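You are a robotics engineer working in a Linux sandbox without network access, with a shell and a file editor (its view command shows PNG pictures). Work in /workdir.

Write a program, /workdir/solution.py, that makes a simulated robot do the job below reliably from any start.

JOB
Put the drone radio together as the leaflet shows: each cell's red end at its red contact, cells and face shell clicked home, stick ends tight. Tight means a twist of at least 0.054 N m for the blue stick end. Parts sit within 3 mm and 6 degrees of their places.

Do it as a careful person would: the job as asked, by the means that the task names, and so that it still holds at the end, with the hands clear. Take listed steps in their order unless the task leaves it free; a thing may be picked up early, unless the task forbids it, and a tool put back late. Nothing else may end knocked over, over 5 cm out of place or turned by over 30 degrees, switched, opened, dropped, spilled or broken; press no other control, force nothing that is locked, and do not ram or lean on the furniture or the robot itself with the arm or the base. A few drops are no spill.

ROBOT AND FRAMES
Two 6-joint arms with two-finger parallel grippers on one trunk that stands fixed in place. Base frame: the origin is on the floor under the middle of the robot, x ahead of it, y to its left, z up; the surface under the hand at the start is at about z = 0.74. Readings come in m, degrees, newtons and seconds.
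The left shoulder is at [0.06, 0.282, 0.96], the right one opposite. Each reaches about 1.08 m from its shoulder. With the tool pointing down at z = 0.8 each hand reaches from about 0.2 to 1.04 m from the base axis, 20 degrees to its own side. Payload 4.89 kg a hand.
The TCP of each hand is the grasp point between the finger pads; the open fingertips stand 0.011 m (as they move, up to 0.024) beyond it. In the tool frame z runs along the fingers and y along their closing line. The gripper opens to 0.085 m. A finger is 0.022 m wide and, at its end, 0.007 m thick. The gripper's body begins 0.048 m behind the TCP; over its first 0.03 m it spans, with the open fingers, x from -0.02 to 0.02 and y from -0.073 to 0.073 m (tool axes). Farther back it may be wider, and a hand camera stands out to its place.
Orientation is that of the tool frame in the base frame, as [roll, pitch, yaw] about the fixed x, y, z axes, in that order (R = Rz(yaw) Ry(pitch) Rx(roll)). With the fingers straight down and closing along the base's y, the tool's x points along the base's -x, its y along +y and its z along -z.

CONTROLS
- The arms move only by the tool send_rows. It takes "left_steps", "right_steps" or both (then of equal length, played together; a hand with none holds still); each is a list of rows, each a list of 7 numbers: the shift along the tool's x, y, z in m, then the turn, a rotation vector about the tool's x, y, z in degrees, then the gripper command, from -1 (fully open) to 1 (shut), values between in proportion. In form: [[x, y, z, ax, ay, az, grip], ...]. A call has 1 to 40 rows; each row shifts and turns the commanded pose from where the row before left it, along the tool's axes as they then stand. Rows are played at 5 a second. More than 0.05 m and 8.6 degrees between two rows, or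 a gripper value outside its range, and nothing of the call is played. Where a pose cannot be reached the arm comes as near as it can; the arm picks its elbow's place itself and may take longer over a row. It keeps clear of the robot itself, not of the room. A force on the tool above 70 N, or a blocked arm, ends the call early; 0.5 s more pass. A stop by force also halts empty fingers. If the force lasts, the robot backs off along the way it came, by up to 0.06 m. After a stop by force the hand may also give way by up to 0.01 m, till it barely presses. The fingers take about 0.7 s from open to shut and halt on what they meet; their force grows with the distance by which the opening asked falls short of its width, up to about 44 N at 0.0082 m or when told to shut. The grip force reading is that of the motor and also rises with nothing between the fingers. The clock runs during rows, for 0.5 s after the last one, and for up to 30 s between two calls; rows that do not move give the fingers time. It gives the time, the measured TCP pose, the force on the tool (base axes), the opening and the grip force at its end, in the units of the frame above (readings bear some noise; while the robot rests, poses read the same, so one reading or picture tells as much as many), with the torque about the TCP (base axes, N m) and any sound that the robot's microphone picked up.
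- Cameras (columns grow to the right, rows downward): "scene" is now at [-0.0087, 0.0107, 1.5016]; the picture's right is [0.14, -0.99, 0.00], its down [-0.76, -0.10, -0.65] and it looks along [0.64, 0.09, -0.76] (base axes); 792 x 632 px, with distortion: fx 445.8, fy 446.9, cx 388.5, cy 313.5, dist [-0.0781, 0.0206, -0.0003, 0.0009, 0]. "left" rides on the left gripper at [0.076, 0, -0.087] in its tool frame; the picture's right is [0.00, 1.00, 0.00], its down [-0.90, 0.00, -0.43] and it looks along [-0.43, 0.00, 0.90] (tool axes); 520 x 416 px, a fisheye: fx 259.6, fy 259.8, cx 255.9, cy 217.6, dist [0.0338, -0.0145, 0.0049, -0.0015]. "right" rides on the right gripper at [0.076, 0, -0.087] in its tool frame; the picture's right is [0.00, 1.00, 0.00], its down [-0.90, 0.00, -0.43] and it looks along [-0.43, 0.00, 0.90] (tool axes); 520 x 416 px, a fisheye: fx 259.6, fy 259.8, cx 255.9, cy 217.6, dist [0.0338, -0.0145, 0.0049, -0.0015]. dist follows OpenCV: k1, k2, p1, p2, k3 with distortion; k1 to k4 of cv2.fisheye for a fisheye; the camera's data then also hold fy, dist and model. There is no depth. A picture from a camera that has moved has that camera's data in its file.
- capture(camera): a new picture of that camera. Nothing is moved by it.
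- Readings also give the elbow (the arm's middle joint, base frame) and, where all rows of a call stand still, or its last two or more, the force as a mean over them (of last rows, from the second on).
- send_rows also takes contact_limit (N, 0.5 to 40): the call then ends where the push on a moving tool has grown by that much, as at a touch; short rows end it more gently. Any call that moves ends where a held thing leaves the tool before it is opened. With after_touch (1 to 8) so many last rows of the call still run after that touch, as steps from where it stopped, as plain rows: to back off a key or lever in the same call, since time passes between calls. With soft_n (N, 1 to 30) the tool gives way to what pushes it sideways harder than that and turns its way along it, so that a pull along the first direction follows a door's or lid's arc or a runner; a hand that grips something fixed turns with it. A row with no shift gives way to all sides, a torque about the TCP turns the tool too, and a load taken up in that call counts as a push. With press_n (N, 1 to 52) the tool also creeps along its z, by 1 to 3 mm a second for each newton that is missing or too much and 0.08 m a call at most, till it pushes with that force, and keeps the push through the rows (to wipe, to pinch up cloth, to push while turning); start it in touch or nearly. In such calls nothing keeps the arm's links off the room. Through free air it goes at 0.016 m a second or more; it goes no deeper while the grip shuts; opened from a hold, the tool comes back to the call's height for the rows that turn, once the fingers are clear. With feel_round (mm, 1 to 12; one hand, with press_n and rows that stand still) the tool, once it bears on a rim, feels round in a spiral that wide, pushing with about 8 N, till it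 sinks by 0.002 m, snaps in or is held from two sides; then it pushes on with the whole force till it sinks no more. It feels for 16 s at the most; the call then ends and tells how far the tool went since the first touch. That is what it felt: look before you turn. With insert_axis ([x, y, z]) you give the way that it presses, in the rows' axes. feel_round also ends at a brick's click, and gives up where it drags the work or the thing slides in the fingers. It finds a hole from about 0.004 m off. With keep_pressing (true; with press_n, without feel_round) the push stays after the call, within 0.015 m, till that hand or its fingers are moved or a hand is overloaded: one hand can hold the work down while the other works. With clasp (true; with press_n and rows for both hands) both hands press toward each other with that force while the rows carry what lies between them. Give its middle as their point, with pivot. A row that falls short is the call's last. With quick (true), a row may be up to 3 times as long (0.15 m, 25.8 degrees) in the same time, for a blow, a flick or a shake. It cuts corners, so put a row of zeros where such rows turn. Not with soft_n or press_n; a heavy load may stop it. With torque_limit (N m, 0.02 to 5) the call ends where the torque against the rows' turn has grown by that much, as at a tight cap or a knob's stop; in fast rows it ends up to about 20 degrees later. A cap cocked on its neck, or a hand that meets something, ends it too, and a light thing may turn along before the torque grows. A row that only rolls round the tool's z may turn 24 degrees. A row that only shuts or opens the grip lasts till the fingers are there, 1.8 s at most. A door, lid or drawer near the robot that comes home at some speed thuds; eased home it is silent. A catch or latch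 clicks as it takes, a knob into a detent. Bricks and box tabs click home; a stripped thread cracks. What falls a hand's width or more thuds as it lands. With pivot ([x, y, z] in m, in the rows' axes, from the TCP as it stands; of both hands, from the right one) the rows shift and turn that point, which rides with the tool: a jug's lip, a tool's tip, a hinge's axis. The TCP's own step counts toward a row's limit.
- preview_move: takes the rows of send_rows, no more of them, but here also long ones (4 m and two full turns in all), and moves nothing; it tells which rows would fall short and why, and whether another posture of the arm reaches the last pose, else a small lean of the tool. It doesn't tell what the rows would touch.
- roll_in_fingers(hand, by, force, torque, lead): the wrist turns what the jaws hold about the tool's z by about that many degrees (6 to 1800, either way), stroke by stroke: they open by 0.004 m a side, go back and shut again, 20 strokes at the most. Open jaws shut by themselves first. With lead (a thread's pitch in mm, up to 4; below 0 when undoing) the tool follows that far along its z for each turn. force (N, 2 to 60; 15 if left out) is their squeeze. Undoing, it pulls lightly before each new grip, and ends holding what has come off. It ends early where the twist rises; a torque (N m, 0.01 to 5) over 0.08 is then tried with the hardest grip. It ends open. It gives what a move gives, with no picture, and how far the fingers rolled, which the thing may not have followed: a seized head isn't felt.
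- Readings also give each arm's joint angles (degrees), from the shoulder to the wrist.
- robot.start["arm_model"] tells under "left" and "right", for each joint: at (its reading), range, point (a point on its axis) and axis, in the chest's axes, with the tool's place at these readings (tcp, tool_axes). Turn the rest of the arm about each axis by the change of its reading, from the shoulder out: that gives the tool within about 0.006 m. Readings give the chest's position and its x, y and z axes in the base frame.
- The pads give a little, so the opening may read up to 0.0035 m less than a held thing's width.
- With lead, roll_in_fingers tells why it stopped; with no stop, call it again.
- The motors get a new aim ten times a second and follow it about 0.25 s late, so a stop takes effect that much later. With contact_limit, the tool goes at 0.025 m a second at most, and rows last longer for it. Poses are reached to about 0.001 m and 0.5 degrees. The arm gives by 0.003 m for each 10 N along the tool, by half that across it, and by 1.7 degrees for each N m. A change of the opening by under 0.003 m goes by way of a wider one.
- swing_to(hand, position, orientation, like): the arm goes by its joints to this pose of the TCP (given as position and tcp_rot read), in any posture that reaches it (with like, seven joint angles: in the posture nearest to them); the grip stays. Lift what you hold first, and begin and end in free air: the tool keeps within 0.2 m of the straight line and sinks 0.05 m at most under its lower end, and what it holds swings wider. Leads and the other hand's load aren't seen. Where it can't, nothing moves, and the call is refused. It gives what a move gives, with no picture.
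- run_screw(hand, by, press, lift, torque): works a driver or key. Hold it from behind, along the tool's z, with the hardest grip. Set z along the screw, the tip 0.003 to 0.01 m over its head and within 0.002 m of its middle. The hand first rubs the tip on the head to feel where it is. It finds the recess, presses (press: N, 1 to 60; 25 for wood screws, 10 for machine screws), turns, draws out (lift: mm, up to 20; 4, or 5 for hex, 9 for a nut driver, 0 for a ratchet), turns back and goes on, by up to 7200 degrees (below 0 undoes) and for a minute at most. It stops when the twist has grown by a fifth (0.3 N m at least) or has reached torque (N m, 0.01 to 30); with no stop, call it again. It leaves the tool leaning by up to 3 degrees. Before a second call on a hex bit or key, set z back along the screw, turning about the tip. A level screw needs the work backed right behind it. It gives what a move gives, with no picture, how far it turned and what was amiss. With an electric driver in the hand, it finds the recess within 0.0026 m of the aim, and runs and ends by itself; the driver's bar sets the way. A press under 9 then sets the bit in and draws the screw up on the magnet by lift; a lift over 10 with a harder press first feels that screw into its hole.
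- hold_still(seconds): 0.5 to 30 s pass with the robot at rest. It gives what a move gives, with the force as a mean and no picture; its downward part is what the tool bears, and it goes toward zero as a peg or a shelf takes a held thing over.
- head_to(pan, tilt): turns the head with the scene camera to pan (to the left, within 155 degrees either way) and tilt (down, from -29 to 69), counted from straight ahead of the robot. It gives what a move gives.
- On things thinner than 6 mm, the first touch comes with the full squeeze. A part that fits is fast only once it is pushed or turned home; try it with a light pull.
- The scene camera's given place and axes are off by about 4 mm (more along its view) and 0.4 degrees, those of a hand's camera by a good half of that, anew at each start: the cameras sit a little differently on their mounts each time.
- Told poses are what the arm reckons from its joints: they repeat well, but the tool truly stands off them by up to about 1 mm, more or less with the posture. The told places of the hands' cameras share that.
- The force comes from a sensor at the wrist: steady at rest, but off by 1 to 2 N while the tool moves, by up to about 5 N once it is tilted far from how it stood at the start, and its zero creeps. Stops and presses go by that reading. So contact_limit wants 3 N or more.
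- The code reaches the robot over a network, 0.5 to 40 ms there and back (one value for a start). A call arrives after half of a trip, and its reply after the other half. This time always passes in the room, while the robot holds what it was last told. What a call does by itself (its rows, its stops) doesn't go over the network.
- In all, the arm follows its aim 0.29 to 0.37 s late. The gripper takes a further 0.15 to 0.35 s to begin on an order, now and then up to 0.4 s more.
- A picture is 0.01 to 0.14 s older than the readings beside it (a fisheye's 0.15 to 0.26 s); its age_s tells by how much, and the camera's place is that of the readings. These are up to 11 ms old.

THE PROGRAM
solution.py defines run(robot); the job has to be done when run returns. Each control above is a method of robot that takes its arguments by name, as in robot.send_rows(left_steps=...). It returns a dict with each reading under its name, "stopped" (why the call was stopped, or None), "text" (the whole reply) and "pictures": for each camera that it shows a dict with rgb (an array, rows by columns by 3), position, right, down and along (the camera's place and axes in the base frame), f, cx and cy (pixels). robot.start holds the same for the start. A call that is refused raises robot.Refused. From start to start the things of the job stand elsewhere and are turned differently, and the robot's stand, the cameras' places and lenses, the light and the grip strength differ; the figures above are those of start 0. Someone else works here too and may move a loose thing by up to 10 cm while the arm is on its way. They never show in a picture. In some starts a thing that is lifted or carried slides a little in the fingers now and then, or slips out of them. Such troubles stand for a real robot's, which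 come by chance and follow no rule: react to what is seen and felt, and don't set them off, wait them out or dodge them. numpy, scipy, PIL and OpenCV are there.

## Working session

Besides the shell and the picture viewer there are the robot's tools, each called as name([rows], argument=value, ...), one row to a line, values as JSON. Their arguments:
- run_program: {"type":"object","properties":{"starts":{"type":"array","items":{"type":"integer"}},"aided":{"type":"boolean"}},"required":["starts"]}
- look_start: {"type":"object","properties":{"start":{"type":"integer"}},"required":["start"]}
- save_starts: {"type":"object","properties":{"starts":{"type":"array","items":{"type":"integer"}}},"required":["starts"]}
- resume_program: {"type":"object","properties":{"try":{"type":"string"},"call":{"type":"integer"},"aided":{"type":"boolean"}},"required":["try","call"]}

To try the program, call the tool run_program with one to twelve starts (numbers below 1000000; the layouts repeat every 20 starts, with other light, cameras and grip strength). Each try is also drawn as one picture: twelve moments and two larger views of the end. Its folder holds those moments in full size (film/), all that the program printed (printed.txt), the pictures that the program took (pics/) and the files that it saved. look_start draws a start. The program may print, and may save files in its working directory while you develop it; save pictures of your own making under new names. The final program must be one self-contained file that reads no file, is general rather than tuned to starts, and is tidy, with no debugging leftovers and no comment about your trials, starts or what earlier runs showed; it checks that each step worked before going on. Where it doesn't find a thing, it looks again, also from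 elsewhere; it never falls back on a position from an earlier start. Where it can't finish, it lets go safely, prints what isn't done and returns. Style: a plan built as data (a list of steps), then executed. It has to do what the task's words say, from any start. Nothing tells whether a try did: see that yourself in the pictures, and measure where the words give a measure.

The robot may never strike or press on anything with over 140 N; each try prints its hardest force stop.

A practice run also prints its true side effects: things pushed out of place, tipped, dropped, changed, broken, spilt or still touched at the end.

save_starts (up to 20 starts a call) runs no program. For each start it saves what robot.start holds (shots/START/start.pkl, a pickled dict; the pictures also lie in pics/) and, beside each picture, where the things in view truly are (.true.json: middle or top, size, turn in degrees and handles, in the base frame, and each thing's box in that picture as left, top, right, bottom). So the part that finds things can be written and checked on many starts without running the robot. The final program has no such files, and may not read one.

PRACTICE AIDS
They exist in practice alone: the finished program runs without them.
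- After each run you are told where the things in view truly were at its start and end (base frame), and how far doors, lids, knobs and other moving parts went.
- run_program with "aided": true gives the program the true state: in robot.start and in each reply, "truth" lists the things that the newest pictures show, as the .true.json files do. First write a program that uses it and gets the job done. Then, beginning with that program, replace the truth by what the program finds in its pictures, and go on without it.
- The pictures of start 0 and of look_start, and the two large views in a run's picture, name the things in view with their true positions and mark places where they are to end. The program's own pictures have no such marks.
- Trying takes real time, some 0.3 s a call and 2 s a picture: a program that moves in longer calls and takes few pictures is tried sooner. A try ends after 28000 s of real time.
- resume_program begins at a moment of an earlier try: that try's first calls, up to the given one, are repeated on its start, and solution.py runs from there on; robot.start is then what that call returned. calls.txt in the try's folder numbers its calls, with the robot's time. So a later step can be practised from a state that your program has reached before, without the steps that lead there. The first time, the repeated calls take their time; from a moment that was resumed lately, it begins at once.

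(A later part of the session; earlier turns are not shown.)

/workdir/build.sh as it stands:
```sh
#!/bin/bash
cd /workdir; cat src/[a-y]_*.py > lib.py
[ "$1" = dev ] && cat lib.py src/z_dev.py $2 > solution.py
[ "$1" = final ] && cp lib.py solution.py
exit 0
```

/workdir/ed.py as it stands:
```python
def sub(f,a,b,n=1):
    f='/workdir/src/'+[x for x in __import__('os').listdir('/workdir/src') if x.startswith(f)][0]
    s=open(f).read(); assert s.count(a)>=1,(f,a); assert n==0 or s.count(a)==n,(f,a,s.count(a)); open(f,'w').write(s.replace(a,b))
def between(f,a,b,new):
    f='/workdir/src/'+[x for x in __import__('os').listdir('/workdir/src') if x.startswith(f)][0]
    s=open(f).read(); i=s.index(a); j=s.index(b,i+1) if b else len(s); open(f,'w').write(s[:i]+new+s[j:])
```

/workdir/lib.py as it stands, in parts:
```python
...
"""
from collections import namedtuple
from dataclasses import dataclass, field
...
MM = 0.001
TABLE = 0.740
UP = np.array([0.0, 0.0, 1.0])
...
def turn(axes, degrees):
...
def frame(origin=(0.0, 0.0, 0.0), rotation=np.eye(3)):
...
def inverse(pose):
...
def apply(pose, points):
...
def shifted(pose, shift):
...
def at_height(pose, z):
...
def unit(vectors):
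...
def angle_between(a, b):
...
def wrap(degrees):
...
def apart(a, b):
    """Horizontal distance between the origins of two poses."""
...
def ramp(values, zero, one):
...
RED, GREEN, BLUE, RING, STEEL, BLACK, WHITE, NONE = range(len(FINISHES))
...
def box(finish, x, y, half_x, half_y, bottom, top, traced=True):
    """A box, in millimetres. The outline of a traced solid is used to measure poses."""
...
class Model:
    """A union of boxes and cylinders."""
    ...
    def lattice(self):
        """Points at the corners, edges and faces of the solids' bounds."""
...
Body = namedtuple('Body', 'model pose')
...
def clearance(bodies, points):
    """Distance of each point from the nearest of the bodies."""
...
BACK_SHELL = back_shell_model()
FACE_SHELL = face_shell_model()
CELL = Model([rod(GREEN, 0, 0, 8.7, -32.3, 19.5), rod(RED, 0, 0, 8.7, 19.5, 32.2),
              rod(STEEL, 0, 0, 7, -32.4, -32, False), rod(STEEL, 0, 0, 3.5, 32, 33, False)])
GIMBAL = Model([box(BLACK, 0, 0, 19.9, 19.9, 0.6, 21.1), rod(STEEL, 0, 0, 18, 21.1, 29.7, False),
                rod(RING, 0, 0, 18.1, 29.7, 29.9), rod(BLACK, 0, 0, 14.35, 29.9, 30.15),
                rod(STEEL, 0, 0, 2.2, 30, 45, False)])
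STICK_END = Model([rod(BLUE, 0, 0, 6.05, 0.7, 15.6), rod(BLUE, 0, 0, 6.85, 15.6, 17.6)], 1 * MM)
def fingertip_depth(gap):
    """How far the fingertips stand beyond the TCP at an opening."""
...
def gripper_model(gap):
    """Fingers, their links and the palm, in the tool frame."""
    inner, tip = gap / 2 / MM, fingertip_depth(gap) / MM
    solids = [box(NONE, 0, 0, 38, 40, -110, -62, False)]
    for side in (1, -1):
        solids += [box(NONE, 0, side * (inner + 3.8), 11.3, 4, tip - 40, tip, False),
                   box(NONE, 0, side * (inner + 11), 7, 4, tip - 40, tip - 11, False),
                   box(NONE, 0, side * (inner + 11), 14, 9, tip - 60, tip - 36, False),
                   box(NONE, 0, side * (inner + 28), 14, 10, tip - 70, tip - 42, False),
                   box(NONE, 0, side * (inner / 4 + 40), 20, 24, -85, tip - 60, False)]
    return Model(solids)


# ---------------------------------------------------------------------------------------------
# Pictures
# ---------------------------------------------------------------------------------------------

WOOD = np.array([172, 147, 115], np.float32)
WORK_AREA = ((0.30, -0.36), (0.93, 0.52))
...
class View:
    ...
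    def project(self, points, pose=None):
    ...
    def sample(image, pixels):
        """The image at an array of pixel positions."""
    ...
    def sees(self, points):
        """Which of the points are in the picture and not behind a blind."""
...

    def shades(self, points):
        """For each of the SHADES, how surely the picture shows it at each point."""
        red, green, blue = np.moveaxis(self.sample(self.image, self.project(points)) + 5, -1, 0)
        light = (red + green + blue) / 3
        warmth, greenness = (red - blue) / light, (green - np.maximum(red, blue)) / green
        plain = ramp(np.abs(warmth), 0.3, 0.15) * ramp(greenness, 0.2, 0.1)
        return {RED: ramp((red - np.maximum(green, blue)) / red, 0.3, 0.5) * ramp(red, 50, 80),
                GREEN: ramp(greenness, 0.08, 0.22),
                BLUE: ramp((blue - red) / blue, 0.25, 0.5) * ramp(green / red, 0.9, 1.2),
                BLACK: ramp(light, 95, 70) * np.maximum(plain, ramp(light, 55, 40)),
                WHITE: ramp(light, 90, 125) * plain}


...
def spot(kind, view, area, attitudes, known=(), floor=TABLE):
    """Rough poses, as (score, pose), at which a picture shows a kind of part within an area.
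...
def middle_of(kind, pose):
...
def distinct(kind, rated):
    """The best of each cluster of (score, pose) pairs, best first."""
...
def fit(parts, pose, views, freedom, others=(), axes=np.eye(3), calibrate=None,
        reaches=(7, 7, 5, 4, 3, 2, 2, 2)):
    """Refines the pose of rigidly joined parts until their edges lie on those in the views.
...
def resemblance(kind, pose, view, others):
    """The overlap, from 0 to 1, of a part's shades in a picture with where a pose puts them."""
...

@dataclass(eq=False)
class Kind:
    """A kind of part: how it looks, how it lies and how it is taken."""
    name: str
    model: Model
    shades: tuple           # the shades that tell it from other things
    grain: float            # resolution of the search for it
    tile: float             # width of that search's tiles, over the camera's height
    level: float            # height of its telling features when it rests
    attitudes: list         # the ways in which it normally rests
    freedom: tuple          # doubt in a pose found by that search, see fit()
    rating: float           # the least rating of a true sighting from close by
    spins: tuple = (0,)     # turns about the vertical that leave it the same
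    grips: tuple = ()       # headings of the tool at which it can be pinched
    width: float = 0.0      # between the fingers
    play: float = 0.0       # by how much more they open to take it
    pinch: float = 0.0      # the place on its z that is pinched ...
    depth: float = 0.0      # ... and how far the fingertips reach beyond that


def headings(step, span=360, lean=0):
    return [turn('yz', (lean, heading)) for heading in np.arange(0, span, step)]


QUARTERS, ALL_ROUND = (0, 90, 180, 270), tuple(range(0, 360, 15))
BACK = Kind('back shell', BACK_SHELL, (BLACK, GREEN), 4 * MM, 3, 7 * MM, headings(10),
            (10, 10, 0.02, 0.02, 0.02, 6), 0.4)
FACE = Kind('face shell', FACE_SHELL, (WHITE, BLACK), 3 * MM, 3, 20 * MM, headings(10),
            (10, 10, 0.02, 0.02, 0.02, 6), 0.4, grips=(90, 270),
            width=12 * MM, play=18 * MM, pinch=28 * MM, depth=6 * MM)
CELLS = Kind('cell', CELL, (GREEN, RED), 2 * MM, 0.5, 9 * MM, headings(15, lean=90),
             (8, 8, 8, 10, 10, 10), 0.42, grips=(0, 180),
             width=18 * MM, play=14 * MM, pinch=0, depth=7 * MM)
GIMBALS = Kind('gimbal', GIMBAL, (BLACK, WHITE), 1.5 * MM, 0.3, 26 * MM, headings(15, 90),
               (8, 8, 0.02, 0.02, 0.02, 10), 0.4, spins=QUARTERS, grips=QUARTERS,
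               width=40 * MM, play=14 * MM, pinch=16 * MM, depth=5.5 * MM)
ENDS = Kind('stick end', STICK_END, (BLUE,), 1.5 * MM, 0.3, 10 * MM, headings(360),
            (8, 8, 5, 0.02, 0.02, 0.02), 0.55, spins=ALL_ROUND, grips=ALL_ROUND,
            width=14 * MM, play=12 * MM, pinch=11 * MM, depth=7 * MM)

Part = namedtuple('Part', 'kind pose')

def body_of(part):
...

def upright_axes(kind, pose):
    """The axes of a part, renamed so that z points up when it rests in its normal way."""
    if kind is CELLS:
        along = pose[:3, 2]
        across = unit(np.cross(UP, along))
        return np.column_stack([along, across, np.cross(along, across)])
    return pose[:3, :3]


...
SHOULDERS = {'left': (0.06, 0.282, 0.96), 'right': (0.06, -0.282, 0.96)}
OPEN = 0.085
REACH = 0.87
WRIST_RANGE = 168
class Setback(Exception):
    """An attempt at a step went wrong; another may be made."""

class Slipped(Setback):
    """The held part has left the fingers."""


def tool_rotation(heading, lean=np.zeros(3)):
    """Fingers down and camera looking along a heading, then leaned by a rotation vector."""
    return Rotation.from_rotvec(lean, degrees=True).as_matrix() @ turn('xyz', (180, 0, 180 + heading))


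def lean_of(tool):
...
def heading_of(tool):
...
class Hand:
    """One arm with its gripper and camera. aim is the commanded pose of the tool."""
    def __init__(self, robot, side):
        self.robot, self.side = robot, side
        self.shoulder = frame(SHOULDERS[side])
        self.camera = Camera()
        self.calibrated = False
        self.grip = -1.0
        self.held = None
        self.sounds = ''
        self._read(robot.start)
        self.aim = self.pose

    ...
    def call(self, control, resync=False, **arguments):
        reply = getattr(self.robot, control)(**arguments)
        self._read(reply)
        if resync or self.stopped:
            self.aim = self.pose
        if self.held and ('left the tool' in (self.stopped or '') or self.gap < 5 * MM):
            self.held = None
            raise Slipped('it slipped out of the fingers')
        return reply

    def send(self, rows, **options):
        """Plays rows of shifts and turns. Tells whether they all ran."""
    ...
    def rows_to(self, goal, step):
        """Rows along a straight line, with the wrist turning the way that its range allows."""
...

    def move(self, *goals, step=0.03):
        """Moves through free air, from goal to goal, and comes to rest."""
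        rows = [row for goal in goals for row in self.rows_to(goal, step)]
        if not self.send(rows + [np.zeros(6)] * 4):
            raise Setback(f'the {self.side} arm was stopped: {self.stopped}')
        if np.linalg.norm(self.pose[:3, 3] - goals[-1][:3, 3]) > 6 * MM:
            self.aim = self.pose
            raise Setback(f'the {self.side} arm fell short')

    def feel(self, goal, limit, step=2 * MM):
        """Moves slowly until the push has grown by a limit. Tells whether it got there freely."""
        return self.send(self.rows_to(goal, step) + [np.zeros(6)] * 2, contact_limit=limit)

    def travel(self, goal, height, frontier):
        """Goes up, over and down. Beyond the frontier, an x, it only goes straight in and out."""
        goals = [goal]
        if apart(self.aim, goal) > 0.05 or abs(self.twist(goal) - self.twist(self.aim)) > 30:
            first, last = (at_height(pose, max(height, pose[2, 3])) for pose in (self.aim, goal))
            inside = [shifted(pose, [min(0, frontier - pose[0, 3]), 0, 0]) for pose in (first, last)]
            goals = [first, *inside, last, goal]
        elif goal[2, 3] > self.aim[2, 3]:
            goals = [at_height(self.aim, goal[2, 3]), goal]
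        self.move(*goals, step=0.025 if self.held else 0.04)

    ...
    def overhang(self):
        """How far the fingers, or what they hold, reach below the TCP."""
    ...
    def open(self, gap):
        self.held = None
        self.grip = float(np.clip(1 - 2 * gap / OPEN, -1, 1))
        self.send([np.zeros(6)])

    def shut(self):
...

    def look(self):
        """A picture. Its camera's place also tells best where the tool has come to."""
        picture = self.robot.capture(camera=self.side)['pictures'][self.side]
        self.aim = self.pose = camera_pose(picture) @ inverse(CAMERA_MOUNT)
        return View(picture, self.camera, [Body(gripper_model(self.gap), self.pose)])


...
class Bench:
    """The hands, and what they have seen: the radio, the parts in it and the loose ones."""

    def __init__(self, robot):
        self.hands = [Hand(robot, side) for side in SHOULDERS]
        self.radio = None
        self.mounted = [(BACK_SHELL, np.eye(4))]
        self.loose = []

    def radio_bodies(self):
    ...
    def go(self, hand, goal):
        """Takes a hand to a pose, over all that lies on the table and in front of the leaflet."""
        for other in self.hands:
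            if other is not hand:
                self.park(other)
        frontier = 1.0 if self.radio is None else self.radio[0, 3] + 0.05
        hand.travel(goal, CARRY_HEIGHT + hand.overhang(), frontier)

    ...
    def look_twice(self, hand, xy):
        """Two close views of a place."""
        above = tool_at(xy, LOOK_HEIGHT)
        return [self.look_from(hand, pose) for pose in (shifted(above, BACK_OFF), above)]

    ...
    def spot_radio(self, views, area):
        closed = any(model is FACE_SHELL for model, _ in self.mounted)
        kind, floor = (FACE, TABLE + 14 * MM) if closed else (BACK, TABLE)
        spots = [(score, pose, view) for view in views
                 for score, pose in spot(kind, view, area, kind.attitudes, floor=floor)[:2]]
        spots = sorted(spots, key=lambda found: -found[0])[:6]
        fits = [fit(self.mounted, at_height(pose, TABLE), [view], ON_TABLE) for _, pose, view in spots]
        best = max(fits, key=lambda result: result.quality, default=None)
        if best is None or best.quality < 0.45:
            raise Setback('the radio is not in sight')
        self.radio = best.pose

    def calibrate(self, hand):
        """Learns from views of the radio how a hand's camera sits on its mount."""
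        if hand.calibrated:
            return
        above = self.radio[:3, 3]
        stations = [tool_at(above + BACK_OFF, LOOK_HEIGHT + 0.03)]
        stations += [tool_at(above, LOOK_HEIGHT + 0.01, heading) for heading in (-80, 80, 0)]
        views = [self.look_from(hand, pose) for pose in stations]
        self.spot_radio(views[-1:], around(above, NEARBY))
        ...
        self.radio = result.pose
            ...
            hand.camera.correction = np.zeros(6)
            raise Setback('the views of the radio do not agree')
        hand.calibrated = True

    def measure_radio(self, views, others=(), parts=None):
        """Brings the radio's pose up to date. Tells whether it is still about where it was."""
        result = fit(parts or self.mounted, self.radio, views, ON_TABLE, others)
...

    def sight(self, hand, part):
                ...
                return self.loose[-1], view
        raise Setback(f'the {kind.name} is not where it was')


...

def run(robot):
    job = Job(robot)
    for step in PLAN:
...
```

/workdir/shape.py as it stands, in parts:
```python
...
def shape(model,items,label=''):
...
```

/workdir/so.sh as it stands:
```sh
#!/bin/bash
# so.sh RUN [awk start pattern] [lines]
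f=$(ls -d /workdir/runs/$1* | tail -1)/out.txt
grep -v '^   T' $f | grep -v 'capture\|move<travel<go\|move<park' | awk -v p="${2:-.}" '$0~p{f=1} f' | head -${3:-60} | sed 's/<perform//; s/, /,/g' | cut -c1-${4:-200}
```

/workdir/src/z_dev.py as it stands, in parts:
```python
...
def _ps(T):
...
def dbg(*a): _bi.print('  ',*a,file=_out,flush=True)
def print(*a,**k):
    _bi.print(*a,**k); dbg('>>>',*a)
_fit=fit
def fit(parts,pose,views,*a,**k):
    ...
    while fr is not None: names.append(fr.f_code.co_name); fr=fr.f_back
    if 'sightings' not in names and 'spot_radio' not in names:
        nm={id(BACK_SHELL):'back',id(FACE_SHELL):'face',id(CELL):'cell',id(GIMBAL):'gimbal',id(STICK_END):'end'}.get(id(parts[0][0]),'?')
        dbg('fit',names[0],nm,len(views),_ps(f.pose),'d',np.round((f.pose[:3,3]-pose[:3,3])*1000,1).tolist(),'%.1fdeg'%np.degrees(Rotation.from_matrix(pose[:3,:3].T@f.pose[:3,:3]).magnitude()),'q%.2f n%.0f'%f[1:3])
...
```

```bash
cd /workdir
python3 - <<'E'
from ed import *
between('d_','@dataclass(eq=False)','Part = namedtuple','''@dataclass(eq=False)
class Kind:
    """A kind of part: how it looks, how it lies and how it is taken."""
    name: str
    model: Model
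    shades: tuple           # the shades that tell it from other things
    grain: float            # resolution of the search for it
    tile: float             # width of that search's tiles, over the camera's height
    level: float            # height of its telling features when it rests
    attitudes: list         # the ways in which it normally rests
    tumbles: list           # the other ways in which it may lie after a fall
    freedom: tuple          # doubt in a pose found by that search, see fit()
    rating: float = 0.0     # the least rating of a true sighting from close by
    spins: tuple = (0,)     # turns about its z that leave it the same
    jaws: tuple = ()        # bearings about its z along which the fingers can close on it
    width: float = 0.0      # between the fingers
    play: float = 0.0       # by how much more they open to take it
    pinch: float = 0.0      # the place on its z that is pinched ...
    depth: float = 0.0      # ... how far the fingertips reach beyond that ...
    slack: float = 0.0      # ... and by how much they may fall short


def headings(step, lean=0, span=360):
    return [turn('yz', (lean, heading)) for heading in np.arange(0, span, step)]


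QUARTERS, ALL_ROUND = (0, 90, 180, 270), tuple(range(0, 360, 15))
ON_TABLE = (10, 10, 0.02, 0.02, 0.02, 6)
ANYHOW = (8, 8, 8, 15, 15, 15)

BACK = Kind('back shell', BACK_SHELL, (BLACK, GREEN), 4 * MM, 3, 7 * MM, headings(10), [], ON_TABLE)
FACE = Kind('face shell', FACE_SHELL, (WHITE, BLACK), 3 * MM, 3, 20 * MM, headings(10), [], ON_TABLE,
            rating=0.4, jaws=(0, 180),
            width=12 * MM, play=18 * MM, pinch=28 * MM, depth=6 * MM, slack=3 * MM)
CELLS = Kind('cell', CELL, (GREEN, RED), 2 * MM, 0.5, 9 * MM, headings(15, 90),
             headings(45, 60) + headings(45, 120) + headings(360) + headings(360, 180),
             (8, 8, 4, 10, 10, 10), rating=0.45, spins=None, jaws=None,
             width=18 * MM, play=14 * MM, pinch=0, depth=7 * MM, slack=4 * MM)
GIMBALS = Kind('gimbal', GIMBAL, (BLACK, WHITE), 1.5 * MM, 0.3, 26 * MM, headings(15, span=90),
               headings(30, 90) + headings(45, 25), ON_TABLE, rating=0.42, spins=QUARTERS, jaws=QUARTERS,
               width=40 * MM, play=14 * MM, pinch=15 * MM, depth=5.5 * MM, slack=6 * MM)
ENDS = Kind('stick end', STICK_END, (BLUE,), 1.5 * MM, 0.3, 10 * MM, headings(360),
            headings(30, 90) + headings(360, 180), (8, 8, 5, 0.02, 0.02, 0.02),
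            rating=0.55, spins=ALL_ROUND, jaws=None,
            width=14 * MM, play=12 * MM, pinch=11 * MM, depth=7 * MM, slack=8.5 * MM)

''')
between('d_','def upright_axes',None,'''def overlap(kind, pose, views, known):
    """The least resemblance over those views that show the part."""
    scores = np.array([resemblance(kind, pose, view, known) for view in views])
    return np.nanmin(scores) if np.isfinite(scores).any() else 0.0


def rate(kind, pose, views, known, freedom, axes=np.eye(3)):
    """Refines the pose of a part and rates, from 0 to 1, how well the views bear it out."""
    result = fit([(kind.model, np.eye(4))], pose, views, freedom, known, axes)
    return result.quality * overlap(kind, result.pose, views, known), result.pose


def guesses_after_fall(kind, pose, views, known):
    """The likeliest poses of a part that the first view shows, at any height and in any attitude."""
    middle = middle_of(kind, pose)
    sight = middle - views[0].pose[:3, 3]
    poses = [shifted(pose, sight * rise / sight[2]) for rise in np.arange(-4, 42, 4) * MM]
    pose = max(poses, key=lambda pose: overlap(kind, pose, views, known))
    middle = middle_of(kind, pose)
    poses = [frame(middle - rotation @ kind.model.middle, rotation)
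             for rotation in kind.tumbles + kind.attitudes[::3]]
    return [pose] + sorted(poses, key=lambda pose: -overlap(kind, pose, views, known))[:5]


def sightings(kind, views, area, known, fallen=False, most=6):
    """Where two or more views agree on a kind of part, as (rating, pose), best first."""
    attitudes = kind.attitudes + (kind.tumbles if fallen else [])
    source = {id(pose): (score, pose, view) for view in views
              for score, pose in spot(kind, view, area, attitudes, known)}
    rated = []
    for _, pose in distinct(kind, [found[:2] for found in source.values()])[:most]:
        first = source[id(pose)][2]
        rest = [view for view in views if view is not first and view.sees(middle_of(kind, pose)[None])[0]]
        seeing = [first] + sorted(rest, key=lambda view: apart(view.pose, pose))[:2]
        if rest and fallen:
            rated += [rate(kind, guess, seeing, known, ANYHOW)
                      for guess in guesses_after_fall(kind, pose, seeing, known)]
        elif rest:
            rated.append(rate(kind, pose, seeing, known, kind.freedom))
    kept = []
    for rating, pose in sorted(rated, key=lambda pair: -pair[0]):
        bodies = [Body(kind.model, other) for _, other in kept]
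        if clearance(bodies, middle_of(kind, pose)[None])[0] > 4 * MM:
            kept.append((rating, pose))
    return kept


# ---------------------------------------------------------------------------------------------
# Ways to hold a part
# ---------------------------------------------------------------------------------------------

def top_of(part, up=UP):
    """The direction of a part that points up when it is mounted; for a cell, that nearest to up."""
    axis = part.pose[:3, 2]
    return unit(up - axis * (axis @ up) + [1e-6, 0, 0]) if part.kind is CELLS else axis


def closing_lines(part):
    """The directions along which the fingers can close on a part as it lies."""
    kind, pose = part
    if kind.jaws is None and abs(pose[2, 2]) < np.cos(np.radians(8)):
        return [side * unit(np.cross(UP, pose[:3, 2])) for side in (1, -1)]
    lines = [pose[:3, :3] @ turn('z', angle)[:, 0] for angle in kind.jaws or ALL_ROUND]
    return [line for line in lines if abs(line[2]) < 0.5]


def pinches(part):
    """Poses of the tool that pinch a part, each with the price of its being out of the ordinary."""
    kind, pose = part
    places = (0, 12 * MM, -12 * MM, 22 * MM, -22 * MM) if kind is CELLS else (kind.pinch,)
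    for line in closing_lines(part):
        down = unit(line * line[2] - UP)
        tilt = np.degrees(np.arctan2(np.cross(down, -top_of(part)) @ line, -down @ top_of(part)))
        leans = {np.clip(tilt, -most, most) for most in (30, 15, 0)}
        if abs(tilt) > 150:
            leans |= {-lean for lean in leans}
        for lean, place in itertools.product(sorted(leans), places):
            along = Rotation.from_rotvec(line * lean, degrees=True).apply(down)
            origin = apply(pose, UP * place) - along * (fingertip_depth(kind.width) - kind.depth)
            price = abs(wrap(tilt - lean)) / 4 + abs(place - kind.pinch) / (2 * MM)
            yield price, frame(origin, np.column_stack([np.cross(line, along), line, along]))


def setting(held, seat):
    """The pose of the tool that puts a held part at a seat, with the camera towards the robot."""
    kind, in_tool = held
    if kind is CELLS:
        along, down = in_tool[:3, 2], -top_of(held, -UP)
        return seat @ inverse(frame(in_tool[:3, 3], np.column_stack([down, np.cross(along, down), along])))
    tools = [seat @ frame(rotation=turn('z', spin)) @ inverse(in_tool) for spin in kind.spins]
    return min(tools, key=lambda tool: abs(heading_of(tool)))


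''')
sub('d_'," spins=None, jaws=None,"," jaws=None,")
sub('a_',"from collections","import itertools\nfrom collections")
# the gripper's outline for collision tests
sub('b_',"    return Model(solids)\n","""    return Model(solids)


def gripper_points(gap):
    \"\"\"Points on the gripper, its camera and the wrist, in the tool frame.\"\"\"
    behind = Model([box(NONE, 68, 0, 28, 22, -112, -76), box(NONE, 0, 0, 42, 42, -260, -110)])
    return np.r_[gripper_model(gap).lattice(), behind.lattice()]
""")
sub('c_',"""    def shades(self, points):""","""    def shows_table(self, points):
        \"\"\"At which points the picture has the hue of the bare table.\"\"\"
        colours = self.sample(cv2.blur(self.image, (3, 3)), self.project(points)) + 1
        off_hue = np.linalg.norm(np.diff(np.log(colours / WOOD), axis=-1), axis=-1)
        return (off_hue < 0.08) & (colours[..., 1] > 60) & self.sees(points)

    def shades(self, points):""")
between('e_','    def move(self','    def travel','''    def move(self, *goals, step=0.03):
        """Moves through free air, from goal to goal, and comes to rest."""
        rows = [row for goal in goals for row in self.rows_to(goal, step)]
        if not self.send(rows + [STILL] * 4):
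            raise Setback(f'the {self.side} arm was stopped: {self.stopped}')
        if np.linalg.norm(self.pose[:3, 3] - goals[-1][:3, 3]) > 6 * MM:
            self.aim = self.pose
            raise Setback(f'the {self.side} arm fell short')

    def feel(self, goal, limit, step=2 * MM):
        """Moves slowly until the push has grown by a limit. Tells whether it got there freely."""
        return self.send(self.rows_to(goal, step) + [STILL] * 2, contact_limit=limit)

''')
sub('e_',"self.send([np.zeros(6)])","self.send([STILL])")
sub('e_',"OPEN = 0.085\n","STILL = np.zeros(6)\nOPEN = 0.085\n")
between('e_','class Slipped','def tool_rotation','')
between('e_',"        if self.held and ('left the tool'","        return reply","""        if self.held and ('left the tool' in (self.stopped or '') or self.gap < 5 * MM):
            self.held, self.lost = None, Part(self.held.kind, self.pose @ self.held.pose)
            raise Setback(f'the {self.lost.kind.name} slipped out of the fingers')
""")
sub('e_',"        self.held = None\n        self.sounds","        self.held = None    # a part in the fingers, with its pose in the tool frame\n        self.lost = None    # a part that has left them, with the pose at which it did\n        self.sounds")
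sub('e_',"    def look(self):",'''    def mean_torque(self, readings=4):
        """The torque about the vertical, averaged against the sensor's noise."""
        torques = []
        for _ in range(readings):
            self.send([STILL])
            torques.append(self.torque[2])
        return np.mean(torques)

    def look(self):''')
E
cat > src/f_bench.py <<'E'
# ---------------------------------------------------------------------------------------------
# The bench
# ---------------------------------------------------------------------------------------------

PARKING = {'left': (0.35, 0.52, 1.08), 'right': (0.35, -0.52, 1.08)}
SURVEY = [(0.50, 0.38), (0.64, 0.38), (0.64, 0.18), (0.50, 0.18),
          (0.50, -0.02), (0.64, -0.02), (0.64, -0.20), (0.50, -0.20)]
SURVEY_SHIFTS = [(0, 0), (0.05, 0.08), (-0.09, -0.07), (0.04, -0.09)]
SURVEY_HEIGHT = TABLE + 0.26
LOOK_HEIGHT = TABLE + 0.105
CARRY_HEIGHT = TABLE + 0.066
ASIDE = np.array([-0.035, 0.035, 0.0])
NEARBY = 0.13
MAP_STEP = 4 * MM
MAP = np.mgrid[WORK_AREA[0][0]:WORK_AREA[1][0]:MAP_STEP, WORK_AREA[0][1]:WORK_AREA[1][1]:MAP_STEP,
               TABLE:TABLE + 1][..., 0].transpose(1, 2, 0)


def tool_at(xy, z, heading=0):
    return frame([xy[0], xy[1], z], tool_rotation(heading))


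def around(xy, reach):
    return np.subtract(xy[:2], reach), np.add(xy[:2], reach)


class Bench:
    """The hands, and what they have seen: the radio, the parts in it and the loose ones."""

    def __init__(self, robot):
        self.hands = [Hand(robot, side) for side in SHOULDERS]
        self.radio = None
        self.mounted = {BACK.name: (BACK_SHELL, np.eye(4))}
        self.loose = []
        self.bare = None    # which points of the MAP are table with nothing but loose parts on it
        self.shifts = itertools.cycle(SURVEY_SHIFTS)

    def radio_bodies(self):
        return [Body(model, self.radio @ place) for model, place in self.mounted.values()]

    def bodies(self, besides=None):
        return self.radio_bodies() + [body_of(part) for part in self.loose if part is not besides]

    def forget(self, part):
        self.loose = [other for other in self.loose if other is not part]

    def note(self, kind, pose):
        """Notes a loose part, in place of any of its kind that was thought to be there."""
        self.loose = [other for other in self.loose if other.kind is not kind
                      or np.linalg.norm(middle_of(*other) - middle_of(kind, pose)) > 12 * MM]
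        self.loose.append(Part(kind, pose))
        return self.loose[-1]

    def hand_for(self, pose):
        for hand in self.hands:
            if apart(pose, hand.shoulder) < REACH - 0.01:
                return hand
        raise Setback('it is out of reach')

    def park(self, hand):
        goal = tool_at(PARKING[hand.side], PARKING[hand.side][2])
        if apart(hand.aim, goal) > 0.02:
            hand.move(at_height(hand.aim, max(hand.aim[2, 3], SURVEY_HEIGHT)), goal, step=0.04)

    def go(self, hand, goal):
        """Takes a hand to a pose, over all that lies on the table and in front of the leaflet."""
        for other in self.hands:
            if other is not hand:
                self.park(other)
        frontier = 1.0 if self.radio is None else self.radio[0, 3] + 0.07
        hand.travel(goal, CARRY_HEIGHT + hand.overhang(), frontier)

    def look_from(self, hand, goal):
        self.go(hand, goal)
        return hand.look()

    def look_twice(self, hand, xy, height=LOOK_HEIGHT):
        """Two close views of a place."""
        above = tool_at(xy, height)
        return [self.look_from(hand, pose) for pose in (shifted(above, ASIDE), above)]

    def survey(self):
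        """Looks the whole table over, each time from other places, for the radio and the parts."""
        hand, shift = self.hands[0], next(self.shifts)
        stations = [tool_at(np.add(xy, shift), SURVEY_HEIGHT) for xy in SURVEY]
        views = [self.look_from(hand, pose) for pose in stations if hand.reaches(pose)]
        self.spot_radio(views, WORK_AREA, self.mounted)
        self.calibrate(hand)
        self.loose = []
        for kind, count in ((FACE, 1), (GIMBALS, 2), (CELLS, 2), (ENDS, 2)):
            count -= sum(model is kind.model for model, _ in self.mounted.values())
            for fallen in (False, True):
                found = sightings(kind, views, WORK_AREA, self.bodies(), fallen, 10) if count else []
                for rating, pose in found[:count]:
                    if rating > 0.65 * kind.rating:
                        self.note(kind, pose)
                        count -= 1
        self.map_table(views)

    def map_table(self, views):
        points = MAP.reshape(-1, 3)
        bare = np.any([view.shows_table(points) for view in views], axis=0)
        bare |= clearance([body_of(part) for part in self.loose], points) < 8 * MM
        self.bare = cv2.medianBlur(bare.reshape(MAP.shape[:2]).astype(np.uint8), 3)

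    def room_at(self, points):
        """How far each point is from anything that is not bare table, seen from above."""
        taken = clearance(self.bodies(), MAP.reshape(-1, 3) + UP * 8 * MM) < 8 * MM
        bare = np.pad(self.bare & ~taken.reshape(self.bare.shape), 1)
        room = cv2.distanceTransform(bare, cv2.DIST_L2, 3) * MAP_STEP
        cells = np.round((points[..., :2] - WORK_AREA[0]) / MAP_STEP).astype(int) + 1
        return room[tuple(np.moveaxis(np.clip(cells, 0, np.array(room.shape) - 1), -1, 0))]

    def spot_radio(self, views, area, parts):
        """Finds the radio, made up of the given parts, within an area."""
        kind, rise = (FACE, parts[FACE.name][1][2, 3]) if FACE.name in parts else (BACK, 0)
        spots = [(score, pose, view) for view in views
                 for score, pose in spot(kind, view, area, kind.attitudes, floor=TABLE + rise)[:2]]
        fits = [fit(parts.values(), at_height(pose, TABLE), [view], ON_TABLE)
                for _, pose, view in sorted(spots, key=lambda found: -found[0])[:6]]
        best = max(fits, key=lambda result: result.quality, default=None)
        if best is None or best.quality < 0.5:
            raise Setback('the radio is not in sight')
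        self.radio = best.pose

    def calibrate(self, hand):
        """Learns from views of the radio how a hand's camera sits on its mount."""
        if hand.calibrated:
            return
        above = self.radio[:3, 3]
        if hand.camera.hue is None:
            self.look_from(hand, tool_at(above - [0.12, 0.15, 0], SURVEY_HEIGHT))
        stations = [tool_at(above + ASIDE, LOOK_HEIGHT + 0.03)]
        stations += [tool_at(above, LOOK_HEIGHT + 0.01, heading) for heading in (-80, 80, 0)]
        views = [self.look_from(hand, pose) for pose in stations]
        self.spot_radio(views[-1:], around(above, NEARBY), self.mounted)
        result = fit(self.mounted.values(), self.radio, views, ON_TABLE, calibrate=hand.camera,
                     reaches=(9, 9, 7, 5, 4, 3, 2, 2, 2))
        if result.quality < 0.68:
            hand.camera.correction = np.zeros(6)
            raise Setback('the views of the radio do not agree')
        self.radio, hand.calibrated = result.pose, True

    def measure_radio(self, views, parts, others=()):
        """Brings the radio's pose up to date. Tells whether it is still about where it was."""
        result = fit(parts.values(), self.radio, views, ON_TABLE, others)
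        if result.quality > 0.55:
            self.radio = result.pose
        return result.quality > 0.55

    def sight(self, hand, part):
        """Finds and measures a loose part from close by, also if it was moved or has fallen."""
        self.forget(part)
        kind, xy = part.kind, middle_of(*part)
        for height in (LOOK_HEIGHT, LOOK_HEIGHT + 0.06):
            views = self.look_twice(hand, xy, height)
            found = sightings(kind, views, around(xy, NEARBY), self.bodies(), most=4)
            if not found or found[0][0] < 1.35 * kind.rating:
                found += sightings(kind, views, around(xy, NEARBY), self.bodies(), True, 2)
            rating, pose = max(found, key=lambda pair: pair[0], default=(0, part.pose))
            close = np.linalg.norm((middle_of(kind, pose) - xy)[:2]) < 0.03
            if rating > kind.rating and (close or height > LOOK_HEIGHT):
                return self.note(kind, pose)
            if rating > 0.6 * kind.rating:
                xy = middle_of(kind, pose)
        self.loose = [other for other in self.loose if other.kind is not kind]
        raise Setback(f'the {kind.name} is not where it was')


E
cat > src/g_job.py <<'E'
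# ---------------------------------------------------------------------------------------------
# The job
# ---------------------------------------------------------------------------------------------

ATTEMPTS = 14
TOUCH = 4               # N
TIGHT = 0.066           # N m, with a margin over what the task asks for
THREAD_PITCH = 0.7      # mm


class Job(Bench):
    """Carries out the steps of the plan."""

    def __init__(self, robot):
        super().__init__(robot)
        self.refused = robot.Refused
        self.blocked = []   # poses of the tool that could not be reached
        self.origin = None  # the pose from which the held part was taken

    def carry_out(self, step):
        """Attempts a step until it has worked. Tells whether it has."""
        for attempt in range(ATTEMPTS):
            try:
                self.free_hands()
                step.action(self, step, attempt > 0)
                return True
            except (Setback, self.refused) as setback:
                print(f'{step.name}: {setback}')
        return False

    def free_hands(self):
        """Leaves both hands empty, open and above the work."""
        for hand in self.hands:
            if hand.held:
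                self.set_down(hand)
            if hand.lost:
                self.note(*hand.lost)
                hand.lost = None
            if hand.grip > -1:
                self.let_go(hand, hand.gap + 8 * MM)

    def let_go(self, hand, gap):
        """Opens the fingers a little, draws them back and opens them fully."""
        hand.open(gap)
        clear = hand.aim @ frame(-UP * 0.03)
        hand.move(clear, at_height(clear, max(clear[2, 3], LOOK_HEIGHT)))
        hand.open(OPEN)

    # Taking a part

    def grasps(self, hand, part, seat):
        """The poses of the tool at which a part can be taken, best first."""
        kind, pose = part
        points, others = gripper_points(kind.width + kind.play), self.bodies(besides=part)
        far_back = ramp(pose[0, 3] - self.radio[0, 3], -0.1, 0.05)
        rated = []
        for price, tool in pinches(part):
            tool = shifted(tool, UP * max(0, TABLE + 1.5 * MM - apply(tool, points)[:, 2].min()))
            held = Part(kind, inverse(tool) @ pose)
            price += far_back * max(0, -lean_of(tool)[1] * -1) / 3
            price += (0.2 + far_back) * (heading_of(tool) / 90) ** 2
            price += (heading_of(setting(held, seat)) / 90) ** 2 if self.suits(hand, held, seat) else 5
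            price += 20 * sum(np.abs(tool - other).max() < 0.35 and apart(tool, other) < 5 * MM
                              for other in self.blocked)
            for rise in (0, kind.slack / 2, kind.slack):
                raised = tool @ frame(-UP * rise)
                room = clearance(others, apply(raised, points)).min()
                if hand.reaches(raised):
                    rated.append((price + 4 * rise / kind.slack + 30 * ramp(room, 2 * MM, -4 * MM), raised))
        return [tool for _, tool in sorted(rated, key=lambda pair: pair[0])]

    def suits(self, hand, held, seat):
        """Whether a part can be mounted as it is held."""
        tool = setting(held, seat)
        fingers = apply(tool, gripper_points(held.kind.width + 6 * MM))
        return (hand.reaches(tool) and np.linalg.norm(lean_of(tool)) < 15
                and clearance(self.radio_bodies(), fingers).min() > 0)

    def pick(self, hand, part, seat):
        kind = part.kind
        options = self.grasps(hand, part, seat)
        if not options:
            raise Setback(f'the {kind.name} cannot be taken as it lies')
        in_tool = inverse(options[0]) @ part.pose
        view = self.look_from(hand, options[0] @ frame(-UP * 0.065))
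        rating, pose = rate(kind, part.pose, [view], self.bodies(besides=part), (2, 2, 0.1, 0.1, 0.1, 2))
        if rating < 0.8 * kind.rating:
            raise Setback(f'the {kind.name} has been moved')
        tool = pose @ inverse(in_tool)
        hand.open(kind.width + kind.play)
        hand.move(tool @ frame(-UP * 0.05))
        if not hand.feel(tool, TOUCH, step=5 * MM):
            hand.move(hand.aim @ frame(-UP * 1.5 * MM))
            reach = fingertip_depth(kind.width) - apply(inverse(hand.pose) @ pose, UP * kind.pinch)[2]
            if kind.depth - reach > kind.slack + 1.5 * MM or np.linalg.norm(lean_of(tool)) > 20:
                self.blocked.append(tool)
                raise Setback('the fingers met something')
        hand.shut()
        if not -4 * MM < hand.gap - kind.width < 2 * MM:
            raise Setback(f'the fingers missed the {kind.name}')
        in_tool = inverse(hand.pose) @ pose
        hand.held = Part(kind, shifted(in_tool, [0, -apply(in_tool, UP * kind.pinch)[1], 0]))
        self.origin = pose
        self.forget(part)

    def weigh_up(self, hand, view):
        """Measures how the held part sits in the fingers, where it may have slid."""
        kind, in_tool = hand.held
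        pinch = frame(apply(in_tool, UP * kind.pinch))
        best = (0, None)
        for down, across, tilt in itertools.product((0, 4, 8), (0, 5, -5), (0, 10, -10)):
            slide = pinch @ frame(np.array([across, 0, down]) * MM, turn('y', tilt)) @ inverse(pinch)
            best = max(best, rate(kind, hand.pose @ slide @ in_tool, [view], (), (2, 0.5, 2, 0.5, 4, 0.5),
                                  hand.pose[:3, :3]), key=lambda pair: pair[0])
            if best[0] > 1.2 * kind.rating:
                break
        dbg('held', round(best[0], 2), _ps(inverse(hand.pose) @ best[1] @ inverse(in_tool)) if best[0] else '')
        if best[0] < 0.7 * kind.rating:
            raise Setback(f'the {kind.name} has slid out of true')
        hand.held = Part(kind, inverse(hand.pose) @ best[1])
        return Body(kind.model, best[1])

    # Setting a part down

    def set_down(self, hand):
        """Puts the held part on bare table, the right way up as far as the hand can lean."""
        kind, in_tool = hand.held
        for tool in self.landings(hand):
            self.go(hand, shifted(tool, UP * 0.025))
            hand.feel(shifted(tool, -UP * 8 * MM), TOUCH)
            if hand.pose[2, 3] < tool[2, 3] + 10 * MM:
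                break
        pose = hand.pose @ in_tool
        self.let_go(hand, kind.width + kind.play)
        self.note(kind, pose)

    def landings(self, hand):
        """Poses of the tool at which the held part can be set down, best first."""
        kind, in_tool = hand.held
        if kind is FACE and self.origin[2, 3] < TABLE + 2 * MM:
            return [self.origin @ inverse(in_tool)]
        top = top_of(hand.held, -UP)
        tilt = np.degrees(np.arctan2(top[0], -top[2]))
        lean = np.clip(tilt if abs(tilt) < 72 else tilt - np.copysign(90, tilt), -60, 60)
        points = np.r_[apply(in_tool, kind.model.lattice()), gripper_points(kind.width + kind.play)]
        places = MAP[::3, ::3].reshape(-1, 3)
        places = places[places[:, 0] < self.radio[0, 3] + 0.02]
        rated = []
        for heading in (-90, 90) if abs(tilt) > 30 else (0, -45, 45, -90, 90):
            rotation = tool_rotation(heading) @ turn('y', lean)
            offsets = points @ rotation.T
            rise = -offsets[:, 2].min()
            room = self.room_at(places[:, None] + offsets[offsets[:, 2] + rise < 0.03]).min(1)
            merit = np.minimum(room, 0.02) - 0.01 * np.linalg.norm(places - hand.aim[:3, 3], axis=1)
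            rated += [(merit[i], frame(places[i] + UP * rise, rotation)) for i in np.argsort(-merit)[:200]]
        tools = []
        for _, tool in sorted(rated, key=lambda pair: -pair[0]):
            if hand.reaches(tool) and all(apart(tool, other) > 0.06 for other in tools):
                tools.append(tool)
        return tools[:3]

    # The steps

    def mount(self, step, again):
        """Takes a part and puts it in its place."""
        if again and self.radio is not None and self.is_seated(step):
            return
        if not any(part.kind is step.kind for part in self.loose):
            self.survey()
        parts = [part for part in self.loose if part.kind is step.kind]
        if not parts:
            raise Setback(f'no loose {step.kind.name} is in sight')
        part = min(parts, key=lambda part: apart(part.pose, self.radio @ step.seat))
        hand = self.hand_for(part.pose)
        self.calibrate(hand)
        self.pick(hand, self.sight(hand, part), self.radio @ step.seat)
        self.bring(hand, step)
        self.insert(hand, step)
        if not self.is_seated(step, hand):
            raise Setback('it is not home')

    def bring(self, hand, step):
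        """Carries the held part to just above its seat, measuring both on the way down."""
        for rise in (CARRY_HEIGHT, step.lead_in):
            if not self.suits(hand, hand.held, self.radio @ step.seat):
                raise Setback(f'the {step.kind.name} has to be taken afresh')
            tool = setting(hand.held, self.radio @ step.seat)
            goal = at_height(tool, rise + hand.overhang()) if rise > TABLE else shifted(tool, UP * rise)
            view = self.look_from(hand, goal)
            held = self.weigh_up(hand, view)
            if step.kind is not FACE and not self.measure_radio([view], self.mounted, [held]):
                raise Setback('the radio has been moved')
        hand.move(shifted(setting(hand.held, self.radio @ step.seat), UP * (step.lead_in - 2 * MM)))

    def insert(self, hand, step):
        """Pushes the held part home, feeling for the way in if it bears on a rim."""
        tool = setting(hand.held, self.radio @ step.seat)
        hand.sounds = ''
        hand.feel(shifted(tool, -UP * 8 * MM), step.push)
        if hand.pose[2, 3] - tool[2, 3] > 2.5 * MM and 'snap' not in hand.sounds:
            hand.send([STILL] * 3, press_n=max(step.push, 8), feel_round=3)
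        if step.clicks and 'snap' not in hand.sounds:
            hand.feel(shifted(hand.aim, -UP * 12 * MM), 1.6 * step.push)
        self.let_go(hand, step.kind.width + 8 * MM)

    def is_seated(self, step, hand=None):
        """Looks at the radio and tells whether the part of a step is in its place."""
        hand = hand or self.hand_for(self.radio)
        self.calibrate(hand)
        kind, before = step.kind, {k: v for k, v in self.mounted.items() if k != step.name}
        after = {**before, step.name: (kind.model, step.seat)}
        for parts in (after, before, None):
            views = self.look_twice(hand, self.radio[:3, 3])
            found = self.measure_radio(views, after) or self.measure_radio(views, before)
            seat = self.radio @ step.seat
            rating, pose = rate(kind, seat, views, [Body(m, self.radio @ p) for m, p in before.values()],
                                (3, 3, 5, 4, 4, 4))
            dbg('>>>', step.name, found, round(rating, 2), np.round(self.radio[:3,:3].T@(pose-seat)[:3, 3] / MM, 1), round(angle_between(pose[:3, 2], seat[:3, 2]),1))
            if rating > kind.rating:
                if (found and apart(pose, seat) < 2 * MM and abs(pose[2, 3] - seat[2, 3]) < step.leeway
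                        and angle_between(pose[:3, 2], seat[:3, 2]) < 4):
                    self.mounted = after
                    return True
                self.note(kind, pose)
                return False
            if found or parts is None:
                return False
            try:
                self.spot_radio(views, around(self.radio[:3, 3], NEARBY), parts)
            except Setback:
                continue

    def tighten(self, step, again):
        """Screws a stick end down and proves the twist that it bears."""
        hand = self.hand_for(self.radio @ step.seat)
        if again:
            self.calibrate(hand)
            self.is_seated(step, hand)
        kind = step.kind
        grip = apply(self.radio @ step.seat, UP * (kind.pinch - kind.depth + fingertip_depth(kind.width)))
        tool = tool_at(grip, grip[2])
        self.go(hand, shifted(tool, UP * 0.03))
        hand.open(kind.width + kind.play)
        for _ in range(5):
            if not hand.feel(tool, TOUCH, step=5 * MM):
                raise Setback('the fingers met something')
            reply = hand.call('roll_in_fingers', resync=True, hand=hand.side, by=720,
                              lead=THREAD_PITCH, force=15, torque=TIGHT)
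            hand.open(kind.width + kind.play)
            hand.move(shifted(tool, UP * 2 * MM))
            if 'twist' in reply['text'] and self.bears_twist(hand, tool, kind):
                self.let_go(hand, kind.width + 8 * MM)
                if self.is_seated(step, hand):
                    return
                raise Setback('it is stiff but not down')
        raise Setback('it does not come tight')

    def bears_twist(self, hand, tool, kind):
        """Turns a stick end on in small steps until the torque stays above what is asked for."""
        hand.move(tool)
        hand.shut()
        zero, twists = hand.mean_torque(), [0]
        while len(twists) < 12 and min(twists[-2:]) < TIGHT:
            hand.send([np.r_[0, 0, 0, 0, 0, 3]])
            twists.append(hand.mean_torque(3) - zero)
        dbg('twists', np.round(twists, 3), hand.sounds)
        hand.open(kind.width + 8 * MM)
        return min(twists[-2:]) >= TIGHT


Step = namedtuple('Step', 'name action kind seat leeway lead_in push clicks', defaults=(0, 0, False))


def seat(x, y, z, rotation=np.eye(3)):
    """A part's place in the back shell, in millimetres."""
    return frame(np.array([x, y, z]) * MM, rotation)


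PLAN = [
    Step('first cell', Job.mount, CELLS, seat(40, -31, 17, turn('y', 90)), 2 * MM, 18 * MM, 12, True),
    Step('second cell', Job.mount, CELLS, seat(-40, -31, 17, turn('y', 90)), 2 * MM, 18 * MM, 12, True),
    Step('first gimbal', Job.mount, GIMBALS, seat(48, 22, 4.5), 2 * MM, 14 * MM, 8),
    Step('second gimbal', Job.mount, GIMBALS, seat(-48, 22, 4.5), 2 * MM, 14 * MM, 8),
    Step('face shell', Job.mount, FACE, seat(0, 0, 14.2), 1.5 * MM, 24 * MM, 12, True),
    Step('first stick end', Job.mount, ENDS, seat(48, 22, 43.5), 3.5 * MM, 11 * MM, 5),
    Step('first stick end', Job.tighten, ENDS, seat(48, 22, 41), 1.8 * MM),
    Step('second stick end', Job.mount, ENDS, seat(-48, 22, 43.5), 3.5 * MM, 11 * MM, 5),
    Step('second stick end', Job.tighten, ENDS, seat(-48, 22, 41), 1.8 * MM),
]


def run(robot):
    job = Job(robot)
    undone = list(PLAN)
    while undone and job.carry_out(undone[0]):
        undone.pop(0)
    try:
        job.free_hands()
        for hand in job.hands:
            job.park(hand)
    except (Setback, robot.Refused) as setback:
        print(f'The hands could not be drawn clear: {setback}')
    print('Not done: ' + ', '.join(step.name for step in undone) if undone else 'The radio is together.')
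E
python3 - <<'E'
from ed import *
sub('g_',"far_back * max(0, -lean_of(tool)[1] * -1) / 3","far_back * max(0, -tool[0, 2]) * 20")
sub('z_',"nm={id(BACK_SHELL):'back',id(FACE_SHELL):'face',id(CELL):'cell',id(GIMBAL):'gimbal',id(STICK_END):'end'}.get(id(parts[0][0]),'?')","nm={id(BACK_SHELL):'back',id(FACE_SHELL):'face',id(CELL):'cell',id(GIMBAL):'gimbal',id(STICK_END):'end'}.get(id(list(parts)[0][0]),'?')")
sub('z_',"'sightings' not in names and 'spot_radio' not in names","'sightings' not in names and 'spot_radio' not in names and 'weigh_up' not in names")
sub('z_',"def run(robot):\n    global","""_sightings=sightings
def sightings(kind,views,area,known,fallen=False,most=6):
    r=_sightings(kind,views,area,known,fallen,most)
    dbg('sight',kind.name,len(views),'fallen' if fallen else '',' ; '.join(f"{a:.2f} {np.round(middle_of(kind,p)*1000).astype(int).tolist()} {np.round(p[:3,2],2).tolist() if p[2,2]<0.995 else ''}" for a,p in r[:3]))
    return r
def run(robot):
    global""")
sub('z_',"    _bi.print(*a,**k); dbg('>>>',*a)","    dbg('!!!',*a)")
E
./build.sh dev && python3 -c "import solution" && python3 -m pyflakes lib.py 2>&1 | head
```

```text
python3.13: No module named pyflakes
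```

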